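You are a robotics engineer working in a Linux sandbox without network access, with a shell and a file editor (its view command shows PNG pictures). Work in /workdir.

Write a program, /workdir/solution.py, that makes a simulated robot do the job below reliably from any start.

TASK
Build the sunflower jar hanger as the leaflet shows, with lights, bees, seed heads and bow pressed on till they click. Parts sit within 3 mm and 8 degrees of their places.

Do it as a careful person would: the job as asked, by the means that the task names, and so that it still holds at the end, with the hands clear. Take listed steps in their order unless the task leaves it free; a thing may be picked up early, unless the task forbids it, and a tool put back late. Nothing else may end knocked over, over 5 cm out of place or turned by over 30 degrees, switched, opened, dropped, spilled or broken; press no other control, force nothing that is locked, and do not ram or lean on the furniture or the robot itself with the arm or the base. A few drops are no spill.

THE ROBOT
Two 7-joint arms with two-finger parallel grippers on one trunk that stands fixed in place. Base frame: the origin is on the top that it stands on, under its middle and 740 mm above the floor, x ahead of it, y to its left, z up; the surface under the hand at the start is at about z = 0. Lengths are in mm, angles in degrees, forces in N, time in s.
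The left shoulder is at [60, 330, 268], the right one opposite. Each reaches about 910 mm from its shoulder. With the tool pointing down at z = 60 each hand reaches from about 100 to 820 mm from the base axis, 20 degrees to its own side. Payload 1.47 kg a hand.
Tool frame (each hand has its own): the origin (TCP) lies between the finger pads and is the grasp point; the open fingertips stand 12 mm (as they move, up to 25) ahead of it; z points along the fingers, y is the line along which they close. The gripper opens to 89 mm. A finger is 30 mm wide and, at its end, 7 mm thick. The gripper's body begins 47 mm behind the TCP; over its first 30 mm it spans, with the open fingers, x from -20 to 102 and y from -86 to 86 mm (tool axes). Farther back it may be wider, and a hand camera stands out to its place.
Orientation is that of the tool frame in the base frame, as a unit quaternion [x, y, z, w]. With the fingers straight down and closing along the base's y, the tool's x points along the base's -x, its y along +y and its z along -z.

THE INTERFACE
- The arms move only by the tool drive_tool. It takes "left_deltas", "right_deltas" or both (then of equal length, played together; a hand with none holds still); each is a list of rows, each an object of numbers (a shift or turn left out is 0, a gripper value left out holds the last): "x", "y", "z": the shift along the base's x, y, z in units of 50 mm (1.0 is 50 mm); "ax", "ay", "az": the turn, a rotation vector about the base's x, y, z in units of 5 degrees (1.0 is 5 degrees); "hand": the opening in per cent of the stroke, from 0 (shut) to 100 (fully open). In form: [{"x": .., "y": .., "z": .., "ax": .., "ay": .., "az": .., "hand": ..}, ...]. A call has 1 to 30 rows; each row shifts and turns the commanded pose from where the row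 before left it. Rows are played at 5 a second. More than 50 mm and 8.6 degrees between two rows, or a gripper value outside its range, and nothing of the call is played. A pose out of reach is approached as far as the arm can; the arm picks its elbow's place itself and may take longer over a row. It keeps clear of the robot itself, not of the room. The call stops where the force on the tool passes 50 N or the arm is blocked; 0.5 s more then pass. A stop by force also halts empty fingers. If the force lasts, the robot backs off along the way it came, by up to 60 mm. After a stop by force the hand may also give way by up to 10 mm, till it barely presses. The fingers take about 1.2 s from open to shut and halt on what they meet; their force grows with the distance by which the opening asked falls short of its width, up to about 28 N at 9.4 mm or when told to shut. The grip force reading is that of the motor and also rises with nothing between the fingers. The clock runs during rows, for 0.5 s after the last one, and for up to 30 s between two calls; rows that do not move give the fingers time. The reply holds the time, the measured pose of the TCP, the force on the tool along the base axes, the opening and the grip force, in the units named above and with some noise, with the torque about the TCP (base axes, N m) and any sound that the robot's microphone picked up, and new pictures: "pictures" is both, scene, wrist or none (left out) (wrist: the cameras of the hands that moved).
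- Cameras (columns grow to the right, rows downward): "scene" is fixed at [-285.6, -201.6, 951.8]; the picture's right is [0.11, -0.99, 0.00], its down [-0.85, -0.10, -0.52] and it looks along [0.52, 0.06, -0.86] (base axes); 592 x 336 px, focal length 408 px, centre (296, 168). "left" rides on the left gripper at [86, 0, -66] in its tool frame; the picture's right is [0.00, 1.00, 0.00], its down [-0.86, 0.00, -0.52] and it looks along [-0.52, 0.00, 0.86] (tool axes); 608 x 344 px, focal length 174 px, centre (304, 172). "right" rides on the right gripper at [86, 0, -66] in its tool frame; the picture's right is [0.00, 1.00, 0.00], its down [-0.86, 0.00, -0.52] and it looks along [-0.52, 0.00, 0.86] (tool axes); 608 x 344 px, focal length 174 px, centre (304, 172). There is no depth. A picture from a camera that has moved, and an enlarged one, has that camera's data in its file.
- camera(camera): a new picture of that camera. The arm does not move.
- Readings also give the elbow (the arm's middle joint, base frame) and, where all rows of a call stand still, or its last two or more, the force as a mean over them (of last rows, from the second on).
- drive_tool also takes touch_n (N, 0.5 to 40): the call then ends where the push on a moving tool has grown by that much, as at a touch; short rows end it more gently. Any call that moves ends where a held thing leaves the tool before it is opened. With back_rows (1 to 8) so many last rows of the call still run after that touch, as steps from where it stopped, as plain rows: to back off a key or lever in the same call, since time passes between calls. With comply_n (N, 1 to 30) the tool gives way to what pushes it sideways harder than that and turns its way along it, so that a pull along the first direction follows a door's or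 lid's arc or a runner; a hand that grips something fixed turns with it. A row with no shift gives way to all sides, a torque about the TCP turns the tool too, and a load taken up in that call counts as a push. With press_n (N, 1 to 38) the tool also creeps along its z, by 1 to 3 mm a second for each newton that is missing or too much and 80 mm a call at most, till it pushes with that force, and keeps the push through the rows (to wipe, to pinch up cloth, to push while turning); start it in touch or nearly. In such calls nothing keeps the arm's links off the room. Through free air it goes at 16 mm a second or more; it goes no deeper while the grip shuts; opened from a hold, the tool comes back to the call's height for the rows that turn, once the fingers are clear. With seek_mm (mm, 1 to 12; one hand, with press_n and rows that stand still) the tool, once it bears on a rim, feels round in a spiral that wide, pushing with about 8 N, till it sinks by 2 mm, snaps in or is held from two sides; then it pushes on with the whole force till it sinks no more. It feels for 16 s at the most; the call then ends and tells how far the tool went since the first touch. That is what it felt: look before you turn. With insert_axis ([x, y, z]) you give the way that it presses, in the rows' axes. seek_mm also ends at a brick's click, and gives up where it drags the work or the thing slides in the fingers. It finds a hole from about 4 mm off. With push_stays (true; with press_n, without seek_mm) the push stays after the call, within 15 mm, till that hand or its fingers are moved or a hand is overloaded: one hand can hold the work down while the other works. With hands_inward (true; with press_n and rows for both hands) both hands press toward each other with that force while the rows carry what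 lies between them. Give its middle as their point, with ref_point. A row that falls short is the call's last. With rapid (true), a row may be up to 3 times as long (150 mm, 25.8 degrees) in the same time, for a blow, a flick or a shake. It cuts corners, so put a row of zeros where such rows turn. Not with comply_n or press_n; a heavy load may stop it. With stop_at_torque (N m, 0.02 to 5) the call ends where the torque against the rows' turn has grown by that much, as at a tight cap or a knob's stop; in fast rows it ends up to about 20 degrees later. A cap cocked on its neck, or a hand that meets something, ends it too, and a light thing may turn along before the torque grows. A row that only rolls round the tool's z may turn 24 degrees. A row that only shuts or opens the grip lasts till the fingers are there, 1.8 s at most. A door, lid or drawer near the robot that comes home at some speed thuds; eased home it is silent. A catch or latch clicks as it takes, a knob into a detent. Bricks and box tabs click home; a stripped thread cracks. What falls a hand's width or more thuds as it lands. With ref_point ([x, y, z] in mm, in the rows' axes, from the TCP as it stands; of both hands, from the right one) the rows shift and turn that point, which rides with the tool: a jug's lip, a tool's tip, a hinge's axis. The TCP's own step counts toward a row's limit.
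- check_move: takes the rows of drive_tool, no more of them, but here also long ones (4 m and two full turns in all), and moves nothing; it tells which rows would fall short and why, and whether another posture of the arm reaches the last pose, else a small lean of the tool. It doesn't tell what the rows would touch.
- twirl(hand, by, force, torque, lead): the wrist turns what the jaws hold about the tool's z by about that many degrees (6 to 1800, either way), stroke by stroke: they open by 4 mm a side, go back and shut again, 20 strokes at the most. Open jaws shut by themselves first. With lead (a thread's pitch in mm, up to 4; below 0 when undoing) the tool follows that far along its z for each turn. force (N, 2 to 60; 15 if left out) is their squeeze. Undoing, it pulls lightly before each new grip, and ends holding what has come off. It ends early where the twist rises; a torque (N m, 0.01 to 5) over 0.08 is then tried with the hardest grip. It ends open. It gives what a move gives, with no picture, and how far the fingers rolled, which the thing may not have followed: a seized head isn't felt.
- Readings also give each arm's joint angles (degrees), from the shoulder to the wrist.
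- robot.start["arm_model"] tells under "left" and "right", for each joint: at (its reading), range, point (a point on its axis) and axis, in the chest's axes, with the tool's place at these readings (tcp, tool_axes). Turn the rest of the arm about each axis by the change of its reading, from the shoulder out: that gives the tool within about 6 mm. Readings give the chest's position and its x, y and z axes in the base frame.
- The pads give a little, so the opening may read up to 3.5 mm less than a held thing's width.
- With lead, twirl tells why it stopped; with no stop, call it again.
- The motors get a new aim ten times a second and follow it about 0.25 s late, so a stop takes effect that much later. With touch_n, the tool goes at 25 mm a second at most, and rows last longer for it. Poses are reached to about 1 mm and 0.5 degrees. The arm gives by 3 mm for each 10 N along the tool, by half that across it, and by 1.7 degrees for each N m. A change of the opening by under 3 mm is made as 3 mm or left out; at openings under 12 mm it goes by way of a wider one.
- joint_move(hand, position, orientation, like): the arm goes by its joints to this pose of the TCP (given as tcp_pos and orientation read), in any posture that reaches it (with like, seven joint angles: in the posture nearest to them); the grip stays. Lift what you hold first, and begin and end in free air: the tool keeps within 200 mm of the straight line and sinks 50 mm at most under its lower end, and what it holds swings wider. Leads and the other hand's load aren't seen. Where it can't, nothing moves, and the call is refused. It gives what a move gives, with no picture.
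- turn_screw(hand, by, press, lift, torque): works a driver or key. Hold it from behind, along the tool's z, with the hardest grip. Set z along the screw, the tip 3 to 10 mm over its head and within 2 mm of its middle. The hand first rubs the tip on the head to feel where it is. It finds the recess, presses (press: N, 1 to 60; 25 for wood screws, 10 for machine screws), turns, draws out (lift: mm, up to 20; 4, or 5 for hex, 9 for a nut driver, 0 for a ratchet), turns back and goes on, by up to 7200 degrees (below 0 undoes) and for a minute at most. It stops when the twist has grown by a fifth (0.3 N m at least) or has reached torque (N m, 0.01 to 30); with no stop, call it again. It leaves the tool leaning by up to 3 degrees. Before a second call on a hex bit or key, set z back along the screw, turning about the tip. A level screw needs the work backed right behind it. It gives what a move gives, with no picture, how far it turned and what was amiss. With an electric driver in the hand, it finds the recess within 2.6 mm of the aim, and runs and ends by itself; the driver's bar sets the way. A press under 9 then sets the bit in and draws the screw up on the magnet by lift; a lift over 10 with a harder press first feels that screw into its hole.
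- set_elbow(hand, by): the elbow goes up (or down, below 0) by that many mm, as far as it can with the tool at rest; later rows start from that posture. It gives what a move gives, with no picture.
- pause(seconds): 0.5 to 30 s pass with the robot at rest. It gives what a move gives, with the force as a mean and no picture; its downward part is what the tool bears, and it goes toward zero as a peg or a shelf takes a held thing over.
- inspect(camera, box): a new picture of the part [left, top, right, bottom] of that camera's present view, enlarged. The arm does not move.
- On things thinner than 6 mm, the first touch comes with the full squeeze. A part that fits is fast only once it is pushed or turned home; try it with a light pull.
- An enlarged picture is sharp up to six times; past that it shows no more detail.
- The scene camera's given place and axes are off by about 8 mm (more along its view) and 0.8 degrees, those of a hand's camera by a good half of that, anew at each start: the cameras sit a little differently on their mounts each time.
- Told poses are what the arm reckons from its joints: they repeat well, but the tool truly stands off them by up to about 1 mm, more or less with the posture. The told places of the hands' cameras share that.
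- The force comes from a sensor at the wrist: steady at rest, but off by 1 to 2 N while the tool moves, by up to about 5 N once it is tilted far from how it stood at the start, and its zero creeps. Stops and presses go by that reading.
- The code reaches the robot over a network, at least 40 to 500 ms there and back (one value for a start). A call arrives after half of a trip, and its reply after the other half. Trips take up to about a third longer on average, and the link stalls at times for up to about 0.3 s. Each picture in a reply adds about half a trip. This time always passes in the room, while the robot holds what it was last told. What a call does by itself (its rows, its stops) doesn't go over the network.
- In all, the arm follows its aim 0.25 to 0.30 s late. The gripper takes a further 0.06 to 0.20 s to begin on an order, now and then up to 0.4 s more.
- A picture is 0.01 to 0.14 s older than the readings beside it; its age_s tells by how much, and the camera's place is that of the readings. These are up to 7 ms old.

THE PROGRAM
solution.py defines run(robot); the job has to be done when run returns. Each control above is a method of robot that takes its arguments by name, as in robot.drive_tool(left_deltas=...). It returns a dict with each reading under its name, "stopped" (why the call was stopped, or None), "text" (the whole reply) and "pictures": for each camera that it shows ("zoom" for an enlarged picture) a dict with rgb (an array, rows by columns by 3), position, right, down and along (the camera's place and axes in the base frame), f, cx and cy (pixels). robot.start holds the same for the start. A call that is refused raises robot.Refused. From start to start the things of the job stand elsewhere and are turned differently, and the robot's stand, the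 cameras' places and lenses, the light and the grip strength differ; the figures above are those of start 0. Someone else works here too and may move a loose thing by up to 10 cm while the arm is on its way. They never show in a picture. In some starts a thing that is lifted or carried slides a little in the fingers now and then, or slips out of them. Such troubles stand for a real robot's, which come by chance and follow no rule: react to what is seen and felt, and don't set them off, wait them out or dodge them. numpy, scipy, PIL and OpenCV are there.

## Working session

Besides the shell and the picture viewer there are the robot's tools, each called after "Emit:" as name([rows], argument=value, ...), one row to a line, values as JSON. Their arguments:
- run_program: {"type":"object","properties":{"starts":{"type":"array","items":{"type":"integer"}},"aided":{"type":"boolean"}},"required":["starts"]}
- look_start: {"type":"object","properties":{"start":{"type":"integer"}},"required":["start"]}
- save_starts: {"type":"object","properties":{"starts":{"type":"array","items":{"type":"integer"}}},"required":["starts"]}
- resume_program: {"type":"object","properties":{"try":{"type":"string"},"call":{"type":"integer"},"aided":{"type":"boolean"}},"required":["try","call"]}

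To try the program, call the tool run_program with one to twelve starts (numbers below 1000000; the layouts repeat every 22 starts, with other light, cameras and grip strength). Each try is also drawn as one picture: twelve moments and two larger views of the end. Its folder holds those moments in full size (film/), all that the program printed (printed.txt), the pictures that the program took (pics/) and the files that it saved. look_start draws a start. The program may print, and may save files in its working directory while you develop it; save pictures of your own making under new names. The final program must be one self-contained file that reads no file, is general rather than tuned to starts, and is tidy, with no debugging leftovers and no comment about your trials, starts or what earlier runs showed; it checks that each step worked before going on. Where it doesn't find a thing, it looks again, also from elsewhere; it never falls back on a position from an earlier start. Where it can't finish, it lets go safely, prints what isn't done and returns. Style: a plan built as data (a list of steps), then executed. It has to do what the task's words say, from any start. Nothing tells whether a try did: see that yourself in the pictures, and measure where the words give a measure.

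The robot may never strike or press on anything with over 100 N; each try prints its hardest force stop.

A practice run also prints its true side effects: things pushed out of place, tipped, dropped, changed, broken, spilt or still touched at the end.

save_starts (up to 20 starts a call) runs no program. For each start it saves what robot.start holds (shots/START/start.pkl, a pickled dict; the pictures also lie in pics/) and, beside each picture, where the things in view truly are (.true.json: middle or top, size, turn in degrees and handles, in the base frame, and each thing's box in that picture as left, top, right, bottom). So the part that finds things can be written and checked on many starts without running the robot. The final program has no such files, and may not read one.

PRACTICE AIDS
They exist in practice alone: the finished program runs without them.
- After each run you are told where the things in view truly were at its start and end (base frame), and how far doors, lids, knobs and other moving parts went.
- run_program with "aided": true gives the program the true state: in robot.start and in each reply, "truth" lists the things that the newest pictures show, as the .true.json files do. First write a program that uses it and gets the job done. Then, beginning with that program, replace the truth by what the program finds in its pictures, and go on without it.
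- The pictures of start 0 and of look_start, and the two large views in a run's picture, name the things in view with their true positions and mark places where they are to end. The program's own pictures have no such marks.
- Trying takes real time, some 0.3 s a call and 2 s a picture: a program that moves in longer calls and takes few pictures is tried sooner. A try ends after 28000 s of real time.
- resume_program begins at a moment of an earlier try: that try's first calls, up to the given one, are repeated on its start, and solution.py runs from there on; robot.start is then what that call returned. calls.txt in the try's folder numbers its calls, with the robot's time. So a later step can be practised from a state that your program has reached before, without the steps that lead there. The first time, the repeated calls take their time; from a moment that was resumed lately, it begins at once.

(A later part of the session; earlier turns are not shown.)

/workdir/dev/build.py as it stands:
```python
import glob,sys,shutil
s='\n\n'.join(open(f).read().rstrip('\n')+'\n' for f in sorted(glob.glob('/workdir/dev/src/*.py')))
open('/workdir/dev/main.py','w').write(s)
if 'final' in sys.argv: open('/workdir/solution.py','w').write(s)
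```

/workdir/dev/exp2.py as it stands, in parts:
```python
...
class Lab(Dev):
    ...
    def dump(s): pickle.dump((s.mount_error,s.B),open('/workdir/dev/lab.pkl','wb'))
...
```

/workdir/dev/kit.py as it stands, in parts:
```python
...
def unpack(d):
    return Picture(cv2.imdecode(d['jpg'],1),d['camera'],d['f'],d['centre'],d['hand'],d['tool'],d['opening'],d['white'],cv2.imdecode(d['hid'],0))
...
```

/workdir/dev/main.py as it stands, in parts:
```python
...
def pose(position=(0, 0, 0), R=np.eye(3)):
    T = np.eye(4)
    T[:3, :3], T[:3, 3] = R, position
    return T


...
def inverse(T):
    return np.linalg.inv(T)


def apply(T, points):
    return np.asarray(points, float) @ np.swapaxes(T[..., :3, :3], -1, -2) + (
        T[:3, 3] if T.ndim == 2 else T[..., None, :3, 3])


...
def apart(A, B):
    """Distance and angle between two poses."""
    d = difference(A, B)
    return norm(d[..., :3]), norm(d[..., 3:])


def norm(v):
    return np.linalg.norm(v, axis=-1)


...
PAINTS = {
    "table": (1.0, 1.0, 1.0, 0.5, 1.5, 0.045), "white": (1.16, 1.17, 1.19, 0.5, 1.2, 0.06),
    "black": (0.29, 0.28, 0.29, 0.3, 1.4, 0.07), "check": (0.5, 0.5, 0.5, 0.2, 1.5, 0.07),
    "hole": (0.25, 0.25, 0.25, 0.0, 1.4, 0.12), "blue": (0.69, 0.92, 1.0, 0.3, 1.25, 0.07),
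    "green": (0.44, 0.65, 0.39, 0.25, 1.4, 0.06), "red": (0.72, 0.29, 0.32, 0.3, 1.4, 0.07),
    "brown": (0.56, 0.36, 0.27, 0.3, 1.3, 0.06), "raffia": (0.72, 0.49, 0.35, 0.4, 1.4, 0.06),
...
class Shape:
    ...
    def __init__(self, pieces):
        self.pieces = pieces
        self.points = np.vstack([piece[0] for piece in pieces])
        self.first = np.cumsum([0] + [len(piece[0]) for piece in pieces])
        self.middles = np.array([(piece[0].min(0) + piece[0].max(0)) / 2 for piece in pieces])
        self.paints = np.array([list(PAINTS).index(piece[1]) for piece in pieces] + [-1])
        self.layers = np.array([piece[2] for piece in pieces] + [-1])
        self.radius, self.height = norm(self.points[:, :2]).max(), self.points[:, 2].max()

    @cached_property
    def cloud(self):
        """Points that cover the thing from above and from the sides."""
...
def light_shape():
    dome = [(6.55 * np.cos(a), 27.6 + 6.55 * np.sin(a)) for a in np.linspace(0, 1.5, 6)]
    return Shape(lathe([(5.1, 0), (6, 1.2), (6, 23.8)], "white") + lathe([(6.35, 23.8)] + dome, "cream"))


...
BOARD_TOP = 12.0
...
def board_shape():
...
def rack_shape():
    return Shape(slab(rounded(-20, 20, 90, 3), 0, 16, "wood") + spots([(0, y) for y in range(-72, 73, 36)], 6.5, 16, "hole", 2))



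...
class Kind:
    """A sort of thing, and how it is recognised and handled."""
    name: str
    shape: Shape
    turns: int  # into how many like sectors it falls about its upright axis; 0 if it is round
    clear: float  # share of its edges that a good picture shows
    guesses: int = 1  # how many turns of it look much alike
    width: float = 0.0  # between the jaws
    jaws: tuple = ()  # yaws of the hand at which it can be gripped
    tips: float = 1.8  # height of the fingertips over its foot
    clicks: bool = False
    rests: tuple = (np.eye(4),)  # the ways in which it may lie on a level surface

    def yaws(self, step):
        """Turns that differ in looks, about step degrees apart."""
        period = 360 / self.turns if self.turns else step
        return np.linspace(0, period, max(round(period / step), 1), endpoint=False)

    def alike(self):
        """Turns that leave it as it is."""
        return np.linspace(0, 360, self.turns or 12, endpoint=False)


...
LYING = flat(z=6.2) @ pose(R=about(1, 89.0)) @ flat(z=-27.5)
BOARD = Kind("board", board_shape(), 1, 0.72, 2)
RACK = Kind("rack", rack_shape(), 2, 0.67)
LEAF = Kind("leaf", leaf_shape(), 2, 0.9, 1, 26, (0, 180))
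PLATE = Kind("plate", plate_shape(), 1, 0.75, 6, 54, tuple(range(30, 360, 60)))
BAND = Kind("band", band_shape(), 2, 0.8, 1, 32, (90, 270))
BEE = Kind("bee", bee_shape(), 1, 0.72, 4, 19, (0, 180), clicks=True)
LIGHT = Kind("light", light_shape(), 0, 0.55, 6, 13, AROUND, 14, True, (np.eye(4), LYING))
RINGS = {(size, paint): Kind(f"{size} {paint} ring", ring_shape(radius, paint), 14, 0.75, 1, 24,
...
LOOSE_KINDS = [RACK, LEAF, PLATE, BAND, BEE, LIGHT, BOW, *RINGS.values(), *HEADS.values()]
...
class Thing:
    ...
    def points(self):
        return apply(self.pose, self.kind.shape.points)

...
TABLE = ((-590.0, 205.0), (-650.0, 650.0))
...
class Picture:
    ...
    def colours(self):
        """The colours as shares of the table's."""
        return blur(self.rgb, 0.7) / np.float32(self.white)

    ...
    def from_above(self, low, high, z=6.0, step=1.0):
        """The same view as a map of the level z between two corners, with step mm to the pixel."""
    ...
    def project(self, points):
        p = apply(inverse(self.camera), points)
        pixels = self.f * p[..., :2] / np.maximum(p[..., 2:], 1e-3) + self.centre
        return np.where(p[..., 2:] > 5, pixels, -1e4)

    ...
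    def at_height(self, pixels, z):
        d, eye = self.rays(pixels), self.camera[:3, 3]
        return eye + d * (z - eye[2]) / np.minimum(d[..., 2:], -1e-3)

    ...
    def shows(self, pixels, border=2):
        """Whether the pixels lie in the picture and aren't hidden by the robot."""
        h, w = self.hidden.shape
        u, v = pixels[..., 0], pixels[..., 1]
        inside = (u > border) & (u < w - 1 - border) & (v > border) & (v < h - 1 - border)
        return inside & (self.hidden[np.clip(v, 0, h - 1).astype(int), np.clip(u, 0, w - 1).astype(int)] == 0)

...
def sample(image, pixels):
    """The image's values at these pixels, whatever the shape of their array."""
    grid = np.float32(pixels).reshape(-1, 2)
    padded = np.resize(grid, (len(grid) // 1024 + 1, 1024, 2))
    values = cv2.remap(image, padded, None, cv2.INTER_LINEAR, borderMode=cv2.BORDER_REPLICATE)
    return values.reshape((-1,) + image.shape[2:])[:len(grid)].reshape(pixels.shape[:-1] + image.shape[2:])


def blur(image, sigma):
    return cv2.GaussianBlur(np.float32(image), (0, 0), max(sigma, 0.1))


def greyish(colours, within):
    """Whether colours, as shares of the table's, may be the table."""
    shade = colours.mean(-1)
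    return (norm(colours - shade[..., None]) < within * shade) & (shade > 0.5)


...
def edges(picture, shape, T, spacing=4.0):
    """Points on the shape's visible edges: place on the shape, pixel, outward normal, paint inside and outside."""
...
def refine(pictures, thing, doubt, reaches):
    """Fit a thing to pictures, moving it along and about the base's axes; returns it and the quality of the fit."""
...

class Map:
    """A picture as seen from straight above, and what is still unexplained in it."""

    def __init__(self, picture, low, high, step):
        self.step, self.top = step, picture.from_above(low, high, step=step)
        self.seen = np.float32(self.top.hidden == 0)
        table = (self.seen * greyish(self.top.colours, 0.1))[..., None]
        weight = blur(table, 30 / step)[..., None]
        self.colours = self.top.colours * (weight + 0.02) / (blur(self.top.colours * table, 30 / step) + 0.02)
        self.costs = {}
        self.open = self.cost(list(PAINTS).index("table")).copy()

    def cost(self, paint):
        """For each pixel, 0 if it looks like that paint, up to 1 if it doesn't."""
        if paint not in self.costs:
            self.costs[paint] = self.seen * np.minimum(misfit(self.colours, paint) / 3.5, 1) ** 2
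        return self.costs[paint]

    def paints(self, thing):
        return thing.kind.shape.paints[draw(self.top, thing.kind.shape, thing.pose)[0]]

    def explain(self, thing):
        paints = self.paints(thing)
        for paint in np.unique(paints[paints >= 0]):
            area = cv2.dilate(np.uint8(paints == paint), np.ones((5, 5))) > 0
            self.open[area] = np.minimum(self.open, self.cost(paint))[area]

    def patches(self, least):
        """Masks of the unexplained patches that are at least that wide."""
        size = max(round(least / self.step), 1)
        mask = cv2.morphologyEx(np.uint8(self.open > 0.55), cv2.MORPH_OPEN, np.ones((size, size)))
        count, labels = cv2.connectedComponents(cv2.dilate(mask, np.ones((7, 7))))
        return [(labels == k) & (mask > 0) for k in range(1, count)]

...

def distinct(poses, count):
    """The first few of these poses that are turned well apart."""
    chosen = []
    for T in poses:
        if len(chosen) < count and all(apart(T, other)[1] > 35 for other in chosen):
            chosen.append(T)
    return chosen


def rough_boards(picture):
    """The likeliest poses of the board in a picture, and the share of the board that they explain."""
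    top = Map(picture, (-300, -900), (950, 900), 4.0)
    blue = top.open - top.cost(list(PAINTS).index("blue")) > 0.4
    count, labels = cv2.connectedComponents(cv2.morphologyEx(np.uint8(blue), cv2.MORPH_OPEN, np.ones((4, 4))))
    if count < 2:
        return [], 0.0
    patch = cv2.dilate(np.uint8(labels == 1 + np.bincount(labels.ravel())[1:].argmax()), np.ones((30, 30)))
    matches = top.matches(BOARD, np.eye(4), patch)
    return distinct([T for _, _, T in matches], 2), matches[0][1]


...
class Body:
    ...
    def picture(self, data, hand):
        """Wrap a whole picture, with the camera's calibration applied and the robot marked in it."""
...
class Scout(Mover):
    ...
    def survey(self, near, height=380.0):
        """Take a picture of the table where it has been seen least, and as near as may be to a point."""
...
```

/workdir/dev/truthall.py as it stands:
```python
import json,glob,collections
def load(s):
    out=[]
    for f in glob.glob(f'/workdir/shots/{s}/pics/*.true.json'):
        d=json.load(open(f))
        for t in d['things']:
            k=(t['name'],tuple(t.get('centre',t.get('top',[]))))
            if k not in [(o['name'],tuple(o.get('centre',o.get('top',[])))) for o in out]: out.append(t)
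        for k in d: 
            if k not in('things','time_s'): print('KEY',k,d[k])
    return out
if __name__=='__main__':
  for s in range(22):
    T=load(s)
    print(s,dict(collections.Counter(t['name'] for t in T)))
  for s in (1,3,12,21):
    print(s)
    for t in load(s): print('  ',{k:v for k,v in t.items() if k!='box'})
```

```bash
cd /workdir
cat > dev/surv.py <<'E'
from kit import *
def load(n):
    return pickle.load(open(sorted(glob.glob(f'/workdir/runs/01[789]_start{n}/survey.pkl'))[-1],'rb'))
NAMES={'wooden leaf':'leaf','peg light':'light','resin bee':'bee','raffia band':'band','welcome plate':'plate','jar shaped board':'board','light holder':'rack'}
def tname(t):
    n=t['name']; return NAMES.get(n,n.replace(' petal','').replace('checked ','').replace('gingham ',''))
E
cd dev; python3 - <<'E'
from surv import *
L=load(6); ims=[]
for v in L['views'][:4]:
    p=unpack(v['p']); print(p.rgb.shape,p.f,p.camera[:3,3],len(v['cells']),p.white)
    c=v['cells']; m=Map(p,c[:,:2].min(0)-30,c[:,:2].max(0)+30,1.0)
    im=np.clip(m.colours[...,::-1]*150,0,255).astype(np.uint8); im[m.seen==0]//=3
    ims.append(cv2.resize(im,None,fx=.9,fy=.9,interpolation=cv2.INTER_AREA))
import inspect; print(inspect.signature(mont))
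H=max(i.shape[0] for i in ims); W=max(i.shape[1] for i in ims)
ims=[cv2.copyMakeBorder(i,0,H-i.shape[0],0,W-i.shape[1],0) for i in ims]
cv2.imwrite('/workdir/v/a.png',np.vstack([np.hstack(ims[:2]),np.hstack(ims[2:4])]))
E
cat mont.py
```

```text
(1376, 1824, 3) 696.8 [ 318.25 -182.23  369.22] 309 [183. 177. 185.]
(1376, 1216, 3) 696.8 [ 487.75 -634.71  369.11] 275 [158. 153. 161.]
(1376, 1824, 3) 696.8 [503.   211.63 378.24] 291 [174. 164. 166.]
(1376, 1824, 3) 696.8 [  38.35 -621.53  369.53] 228 [159. 146. 145.]
(ims, cols, scale=1)
import sys,cv2,numpy as np
def mont(ims,cols,scale=1):
    h=max(i.shape[0] for i in ims); w=max(i.shape[1] for i in ims)
    rows=(len(ims)+cols-1)//cols
    M=np.zeros((rows*h,cols*w,3),np.uint8)
    for k,i in enumerate(ims):
        M[k//cols*h:k//cols*h+i.shape[0],k%cols*w:k%cols*w+i.shape[1]]=i
    if scale!=1: M=cv2.resize(M,None,fx=scale,fy=scale,interpolation=cv2.INTER_CUBIC if scale>1 else cv2.INTER_AREA)
    return M
if __name__=='__main__':
    out,cols,scale=sys.argv[1],int(sys.argv[2]),float(sys.argv[3])
    ims=[]
    for f in sys.argv[4:]:
        i=cv2.imread(f); cv2.putText(i,f[-34:],(3,12),0,0.4,(0,0,255),1); ims.append(i)
    cv2.imwrite(out,mont(ims,cols,scale))
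```

View /workdir/v/a.png

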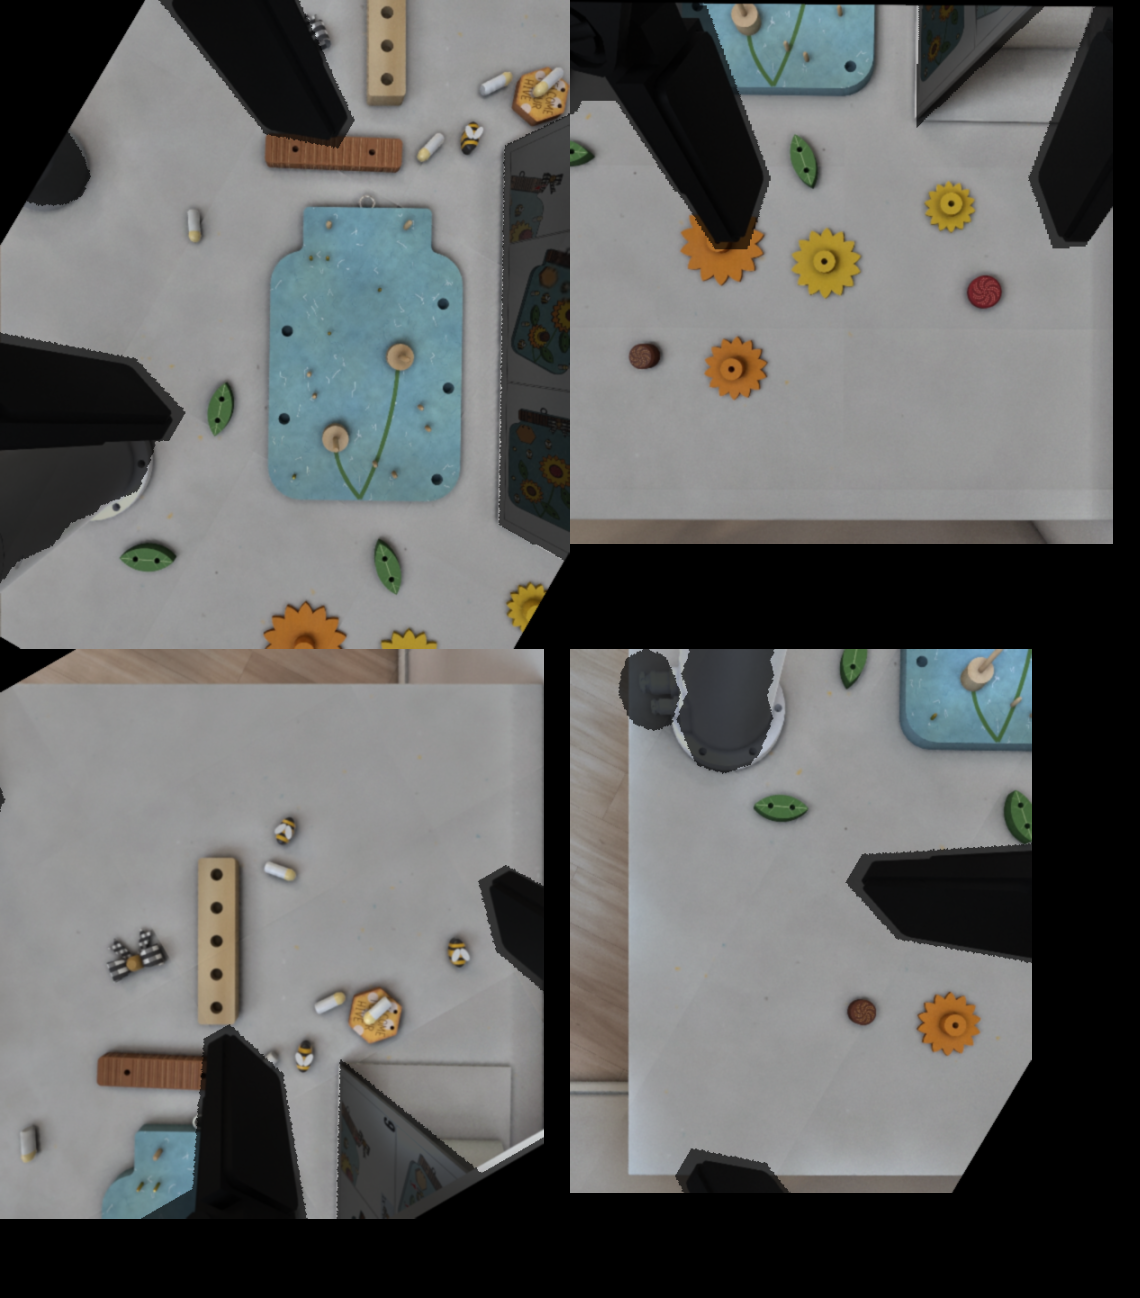

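```bash
cd /workdir; python3 - <<'E'
f='dev/src/50_finding.py'; s=open(f).read()
old=s[s.index("class Map:"):s.index("    def cost(self, paint):")]
new='''class Map:
    """A picture as seen from straight above, and what is still unexplained in it."""

    def __init__(self, picture, low, high, step, of_interest=None):
        self.picture, self.step, self.top = picture, step, picture.from_above(low, high, step=step)
        self.seen = np.float32(self.top.hidden == 0)
        if of_interest:
            pixels = np.moveaxis(np.indices(self.seen.shape)[::-1], 0, -1)
            self.seen *= of_interest(self.top.at_height(pixels, 6.0))
        table = (self.seen * greyish(self.top.colours, 0.1))[..., None]
        self.colours = self.top.colours / np.maximum(
            (smooth(self.top.colours * table, 30 / step) + 0.02) / (smooth(table, 30 / step)[..., None] + 0.02), 0.1)
        self.costs = {}
        self.open = self.cost(list(PAINTS).index("table")).copy()

'''
s=s.replace(old,new)
old=s[s.index("    def explain(self, thing):"):s.index("    def patches(self, least):")]
new='''    def explain(self, thing):
        paints = self.paints(thing)
        self.open = np.where(cv2.erode(np.uint8(paints >= 0), np.ones((5, 5))), self.seen, self.open)
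        for paint in np.unique(paints[paints >= 0]):
            area = cv2.dilate(np.uint8(paints == paint), np.ones((5, 5))) > 0
            self.open[area] = np.minimum(self.open, self.cost(paint))[area]

    def share_seen(self, thing):
        pixels = self.top.project(thing.cloud)
        return np.mean(self.top.shows(pixels, 0) * sample(self.seen, pixels))

'''
s=s.replace(old,new)
old=s[s.index("def distinct(poses, count):"):s.index("def rough_boards")]
new='''    def recognise(self, patch, others):
        """The thing that explains most of the patch and whose edges are there, or None."""
        options = []
        for kind in LOOSE_KINDS:
            gain = self.open[patch] - np.min([self.cost(paint)[patch] for paint in set(kind.shape.paints[:-1])], 0)
            if np.maximum(gain, 0).sum() * self.step ** 2 > 0.1 * kind.shape.area:
                options += [(kind, self.matches(kind, rest, patch)) for rest in kind.rests]
        best = None, 0.0
        for kind, matches in sorted(options, key=lambda option: -option[1][0][0]):
            if best[0] and matches[0][0] < 0.6 * best[2]:
                break
            guesses = [self.settle(Thing(kind, T), others) for T in distinct([T for _, _, T in matches], kind.guesses)]
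            fits = sorted((refine([self.picture], guess, LEVEL * [4, 4, 1, 1, 1, 12], (4,)) for guess in guesses), key=lambda f: -f[1])
            thing, quality = max((refine([self.picture], guess, LEVEL * [4, 4, 1, 1, 1, 12], (3, 1.5, 1)) for guess, _ in fits[:3]), key=lambda f: f[1])
            LOG.append((kind.name, thing, matches[0][0], matches[0][1], quality, self.share_seen(thing)))
            if quality > max(0.62, best[1]) and self.share_seen(thing) > 0.6 and matches[0][1] > 0.1:
                best = thing, quality, matches[0][0]
        return best[0]

    def settle(self, thing, others):
        """Slide the thing along the line of sight till it rests on the table or on the others."""
        line = self.picture.camera[:3, 3] - thing.middle
        for other in sorted(others, key=lambda other: -other.pose[2, 3] - other.kind.deck):
            moved = Thing(thing.kind, pose(line * (other.pose[2, 3] + other.kind.deck) / line[2]) @ thing.pose)
            if other.kind.deck and other.covers(moved.middle):
                return moved
        return thing

    def things(self, others):
        """The things that the picture shows besides the others, and points on whatever else stands out."""
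        found, rest = [], np.zeros_like(self.open, bool)
        for other in others:
            self.explain(other)
        patches = self.patches(5)
        while patches:
            patch = max(patches, key=np.sum)
            thing = self.recognise(patch, others + found)
            if thing and all(norm(thing.middle - other.middle) > 6 for other in found):
                found.append(thing)
                self.explain(thing)
            else:
                rest |= patch
            patches = [patch for patch in self.patches(5) if (patch & ~rest).any()]
        unknown = cv2.morphologyEx(np.uint8(rest & (self.open > 0.55)), cv2.MORPH_OPEN, np.ones((7, 7)))
        return found, self.top.at_height(3 * np.argwhere(unknown[::3, ::3])[:, ::-1], 6.0)


LOG = []
LEVEL = np.array([1, 1, 0.01, 0.01, 0.01, 1])


def distinct(poses, count):
    """The first few of these poses that are turned well apart."""
    chosen = []
    for T in poses:
        if len(chosen) < count and all(apart(T, other)[1] > min(35, 300 / count) for other in chosen):
            chosen.append(T)
    return chosen


'''
s=s.replace("\n\n"+old,"\n"+new)
open(f,'w').write(s)
f='dev/src/40_picture.py'; s=open(f).read()
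s=s.replace('''def greyish(''','''def smooth(image, sigma):
    """A wide blur, done at a quarter of the size."""
    small = cv2.resize(np.float32(image), None, fx=0.25, fy=0.25, interpolation=cv2.INTER_AREA)
    return cv2.resize(blur(small, sigma / 4), image.shape[1::-1])


def greyish(''')
open(f,'w').write(s)
f='dev/src/10_shapes.py'; s=open(f).read()
s=s.replace('''        self.radius, self.height = norm(self.points[:, :2]).max(), self.points[:, 2].max()
''','''        self.radius, self.height = norm(self.points[:, :2]).max(), self.points[:, 2].max()
        self.outline = ConvexHull(self.points[:, :2])
        self.area = self.outline.volume
''')
s=s.replace('''    rests: tuple = (np.eye(4),)  # the ways in which it may lie on a level surface
''','''    rests: tuple = (np.eye(4),)  # the ways in which it may lie on a level surface
    deck: float = 0.0  # height of its top, if other things can lie on it
''')
s=s.replace('board_shape(), 1, 0.72, 2)','board_shape(), 1, 0.72, 2, deck=BOARD_TOP)').replace('rack_shape(), 2, 0.67)','rack_shape(), 2, 0.67, deck=16)')
s=s.replace('tuple(range(30, 360, 60)))','tuple(range(30, 360, 60)), deck=9)').replace('32, (90, 270))','32, (90, 270), deck=11)')
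s=s.replace('light_shape(), 0, 0.55, 6,','light_shape(), 0, 0.55, 18,')
s+='''
    def covers(self, point):
        """Whether the point lies over or under the thing."""
        sides = self.kind.shape.outline.equations
        return (sides[:, :2] @ apply(inverse(self.pose), point)[:2] + sides[:, 2]).max() < 0
'''
open(f,'w').write(s)
E
python3 dev/build.py; cat > dev/t_det.py <<'E'
from surv import *
import main
out=[]
for n in map(int,sys.argv[2:]):
    L=load(n); B=Thing(BOARD,L['board']); room=inverse(L['leaflet'])
    for i,v in enumerate(L['views']):
        p=unpack(v['p']); c=v['cells']; t0=time.time()
        def inter(P):
            q=apply(room,P); r=P-p.camera[:3,3]
            behind=(q[...,0]>-3)&(np.abs(q[...,1])<220)
            return (q[...,0]>TABLE[0][0]+8)&(q[...,0]<TABLE[0][1]-8)&(np.abs(q[...,1])<642)&~behind&(norm(r[...,:2])<-1.2*r[...,2])
        m=Map(p,c[:,:2].min(0)-60,c[:,:2].max(0)+60,1.0,inter)
        main.LOG.clear(); th,unk=m.things([B])
        print(n,i,'%.1fs'%(time.time()-t0),len(th),len(unk),flush=True)
        out.append(dict(n=n,i=i,things=[(t.kind.name,t.pose) for t in th],unk=unk,log=[(a,t.pose,*r) for a,t,*r in main.LOG]))
        im=np.clip(m.colours[...,::-1]*150,0,255).astype(np.uint8); im[m.seen==0]//=3
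        for t in th:
            for a in edges(m.top,t.kind.shape,t.pose,2.5)[1]: cv2.circle(im,tuple(np.int32(a*16)),8,(255,0,255),-1,cv2.LINE_AA,4)
            cv2.putText(im,t.kind.name,tuple(np.int32(m.top.project(t.middle)+[10,-20])),0,0.4,(255,0,0),1)
        for a in m.top.project(unk): cv2.circle(im,tuple(np.int32(a)),1,(0,0,255),-1)
        cv2.imwrite(f'/workdir/v/det/{n}_{i}.png',im)
pickle.dump(out,open(sys.argv[1],'wb'))
E
mkdir -p v/det; cd dev; timeout 500 python3 t_det.py /tmp/d0.pkl 6; python3 mont.py ../v/a.png 3 0.8 ../v/det/6_*.png
```

```text
6 0 10.2s 13 323
6 1 6.1s 6 463
6 2 7.0s 11 281
6 3 6.7s 5 849
6 4 5.8s 6 895
```

View /workdir/v/a.png

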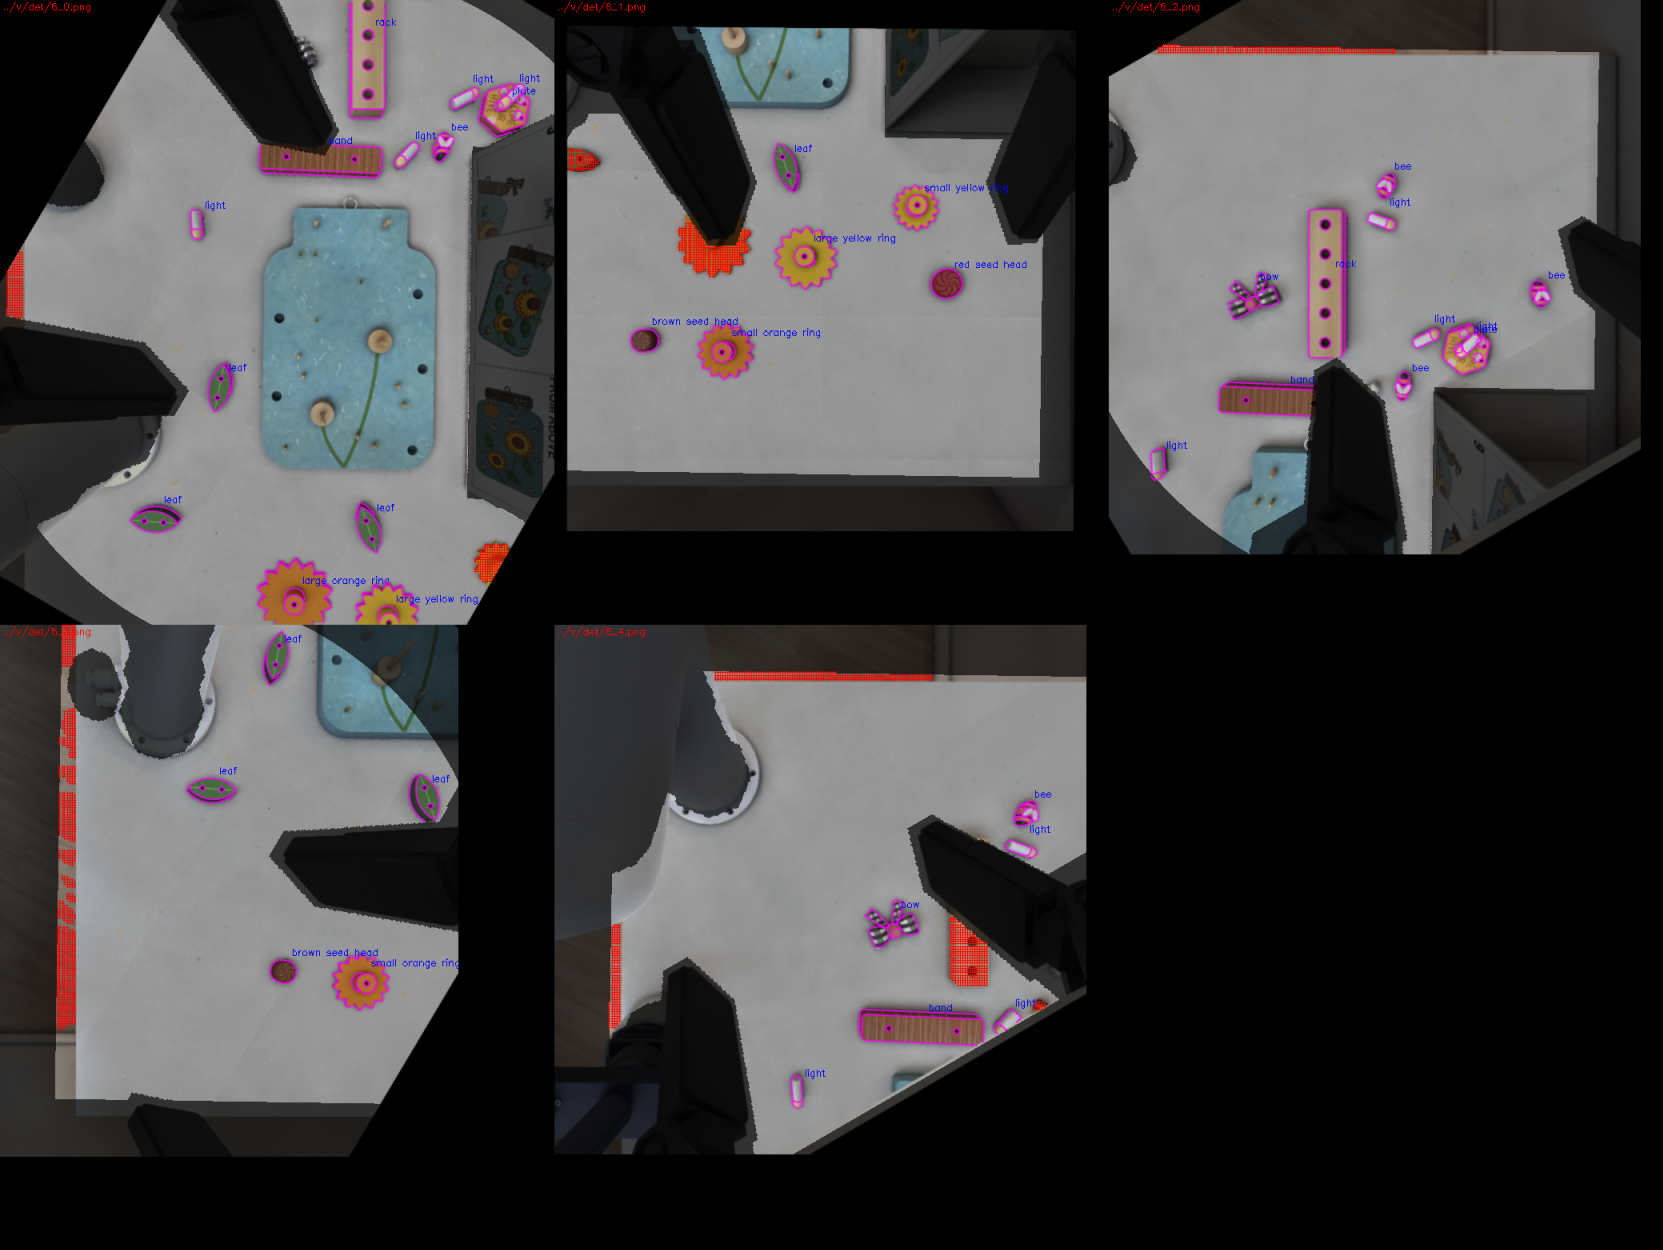

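```bash
cd /workdir/dev; export OMP_NUM_THREADS=1 OPENBLAS_NUM_THREADS=1; (python3 t_det.py /tmp/d1.pkl 0 1 2 3 4 5 6 7 8 9 10 > /tmp/d1.txt 2>&1 &  python3 t_det.py /tmp/d2.pkl 11 12 13 14 15 16 17 18 19 20 21 > /tmp/d2.txt 2>&1; wait); tail -3 /tmp/d1.txt /tmp/d2.txt
```

```text
tail: option used in invalid context -- 3
```

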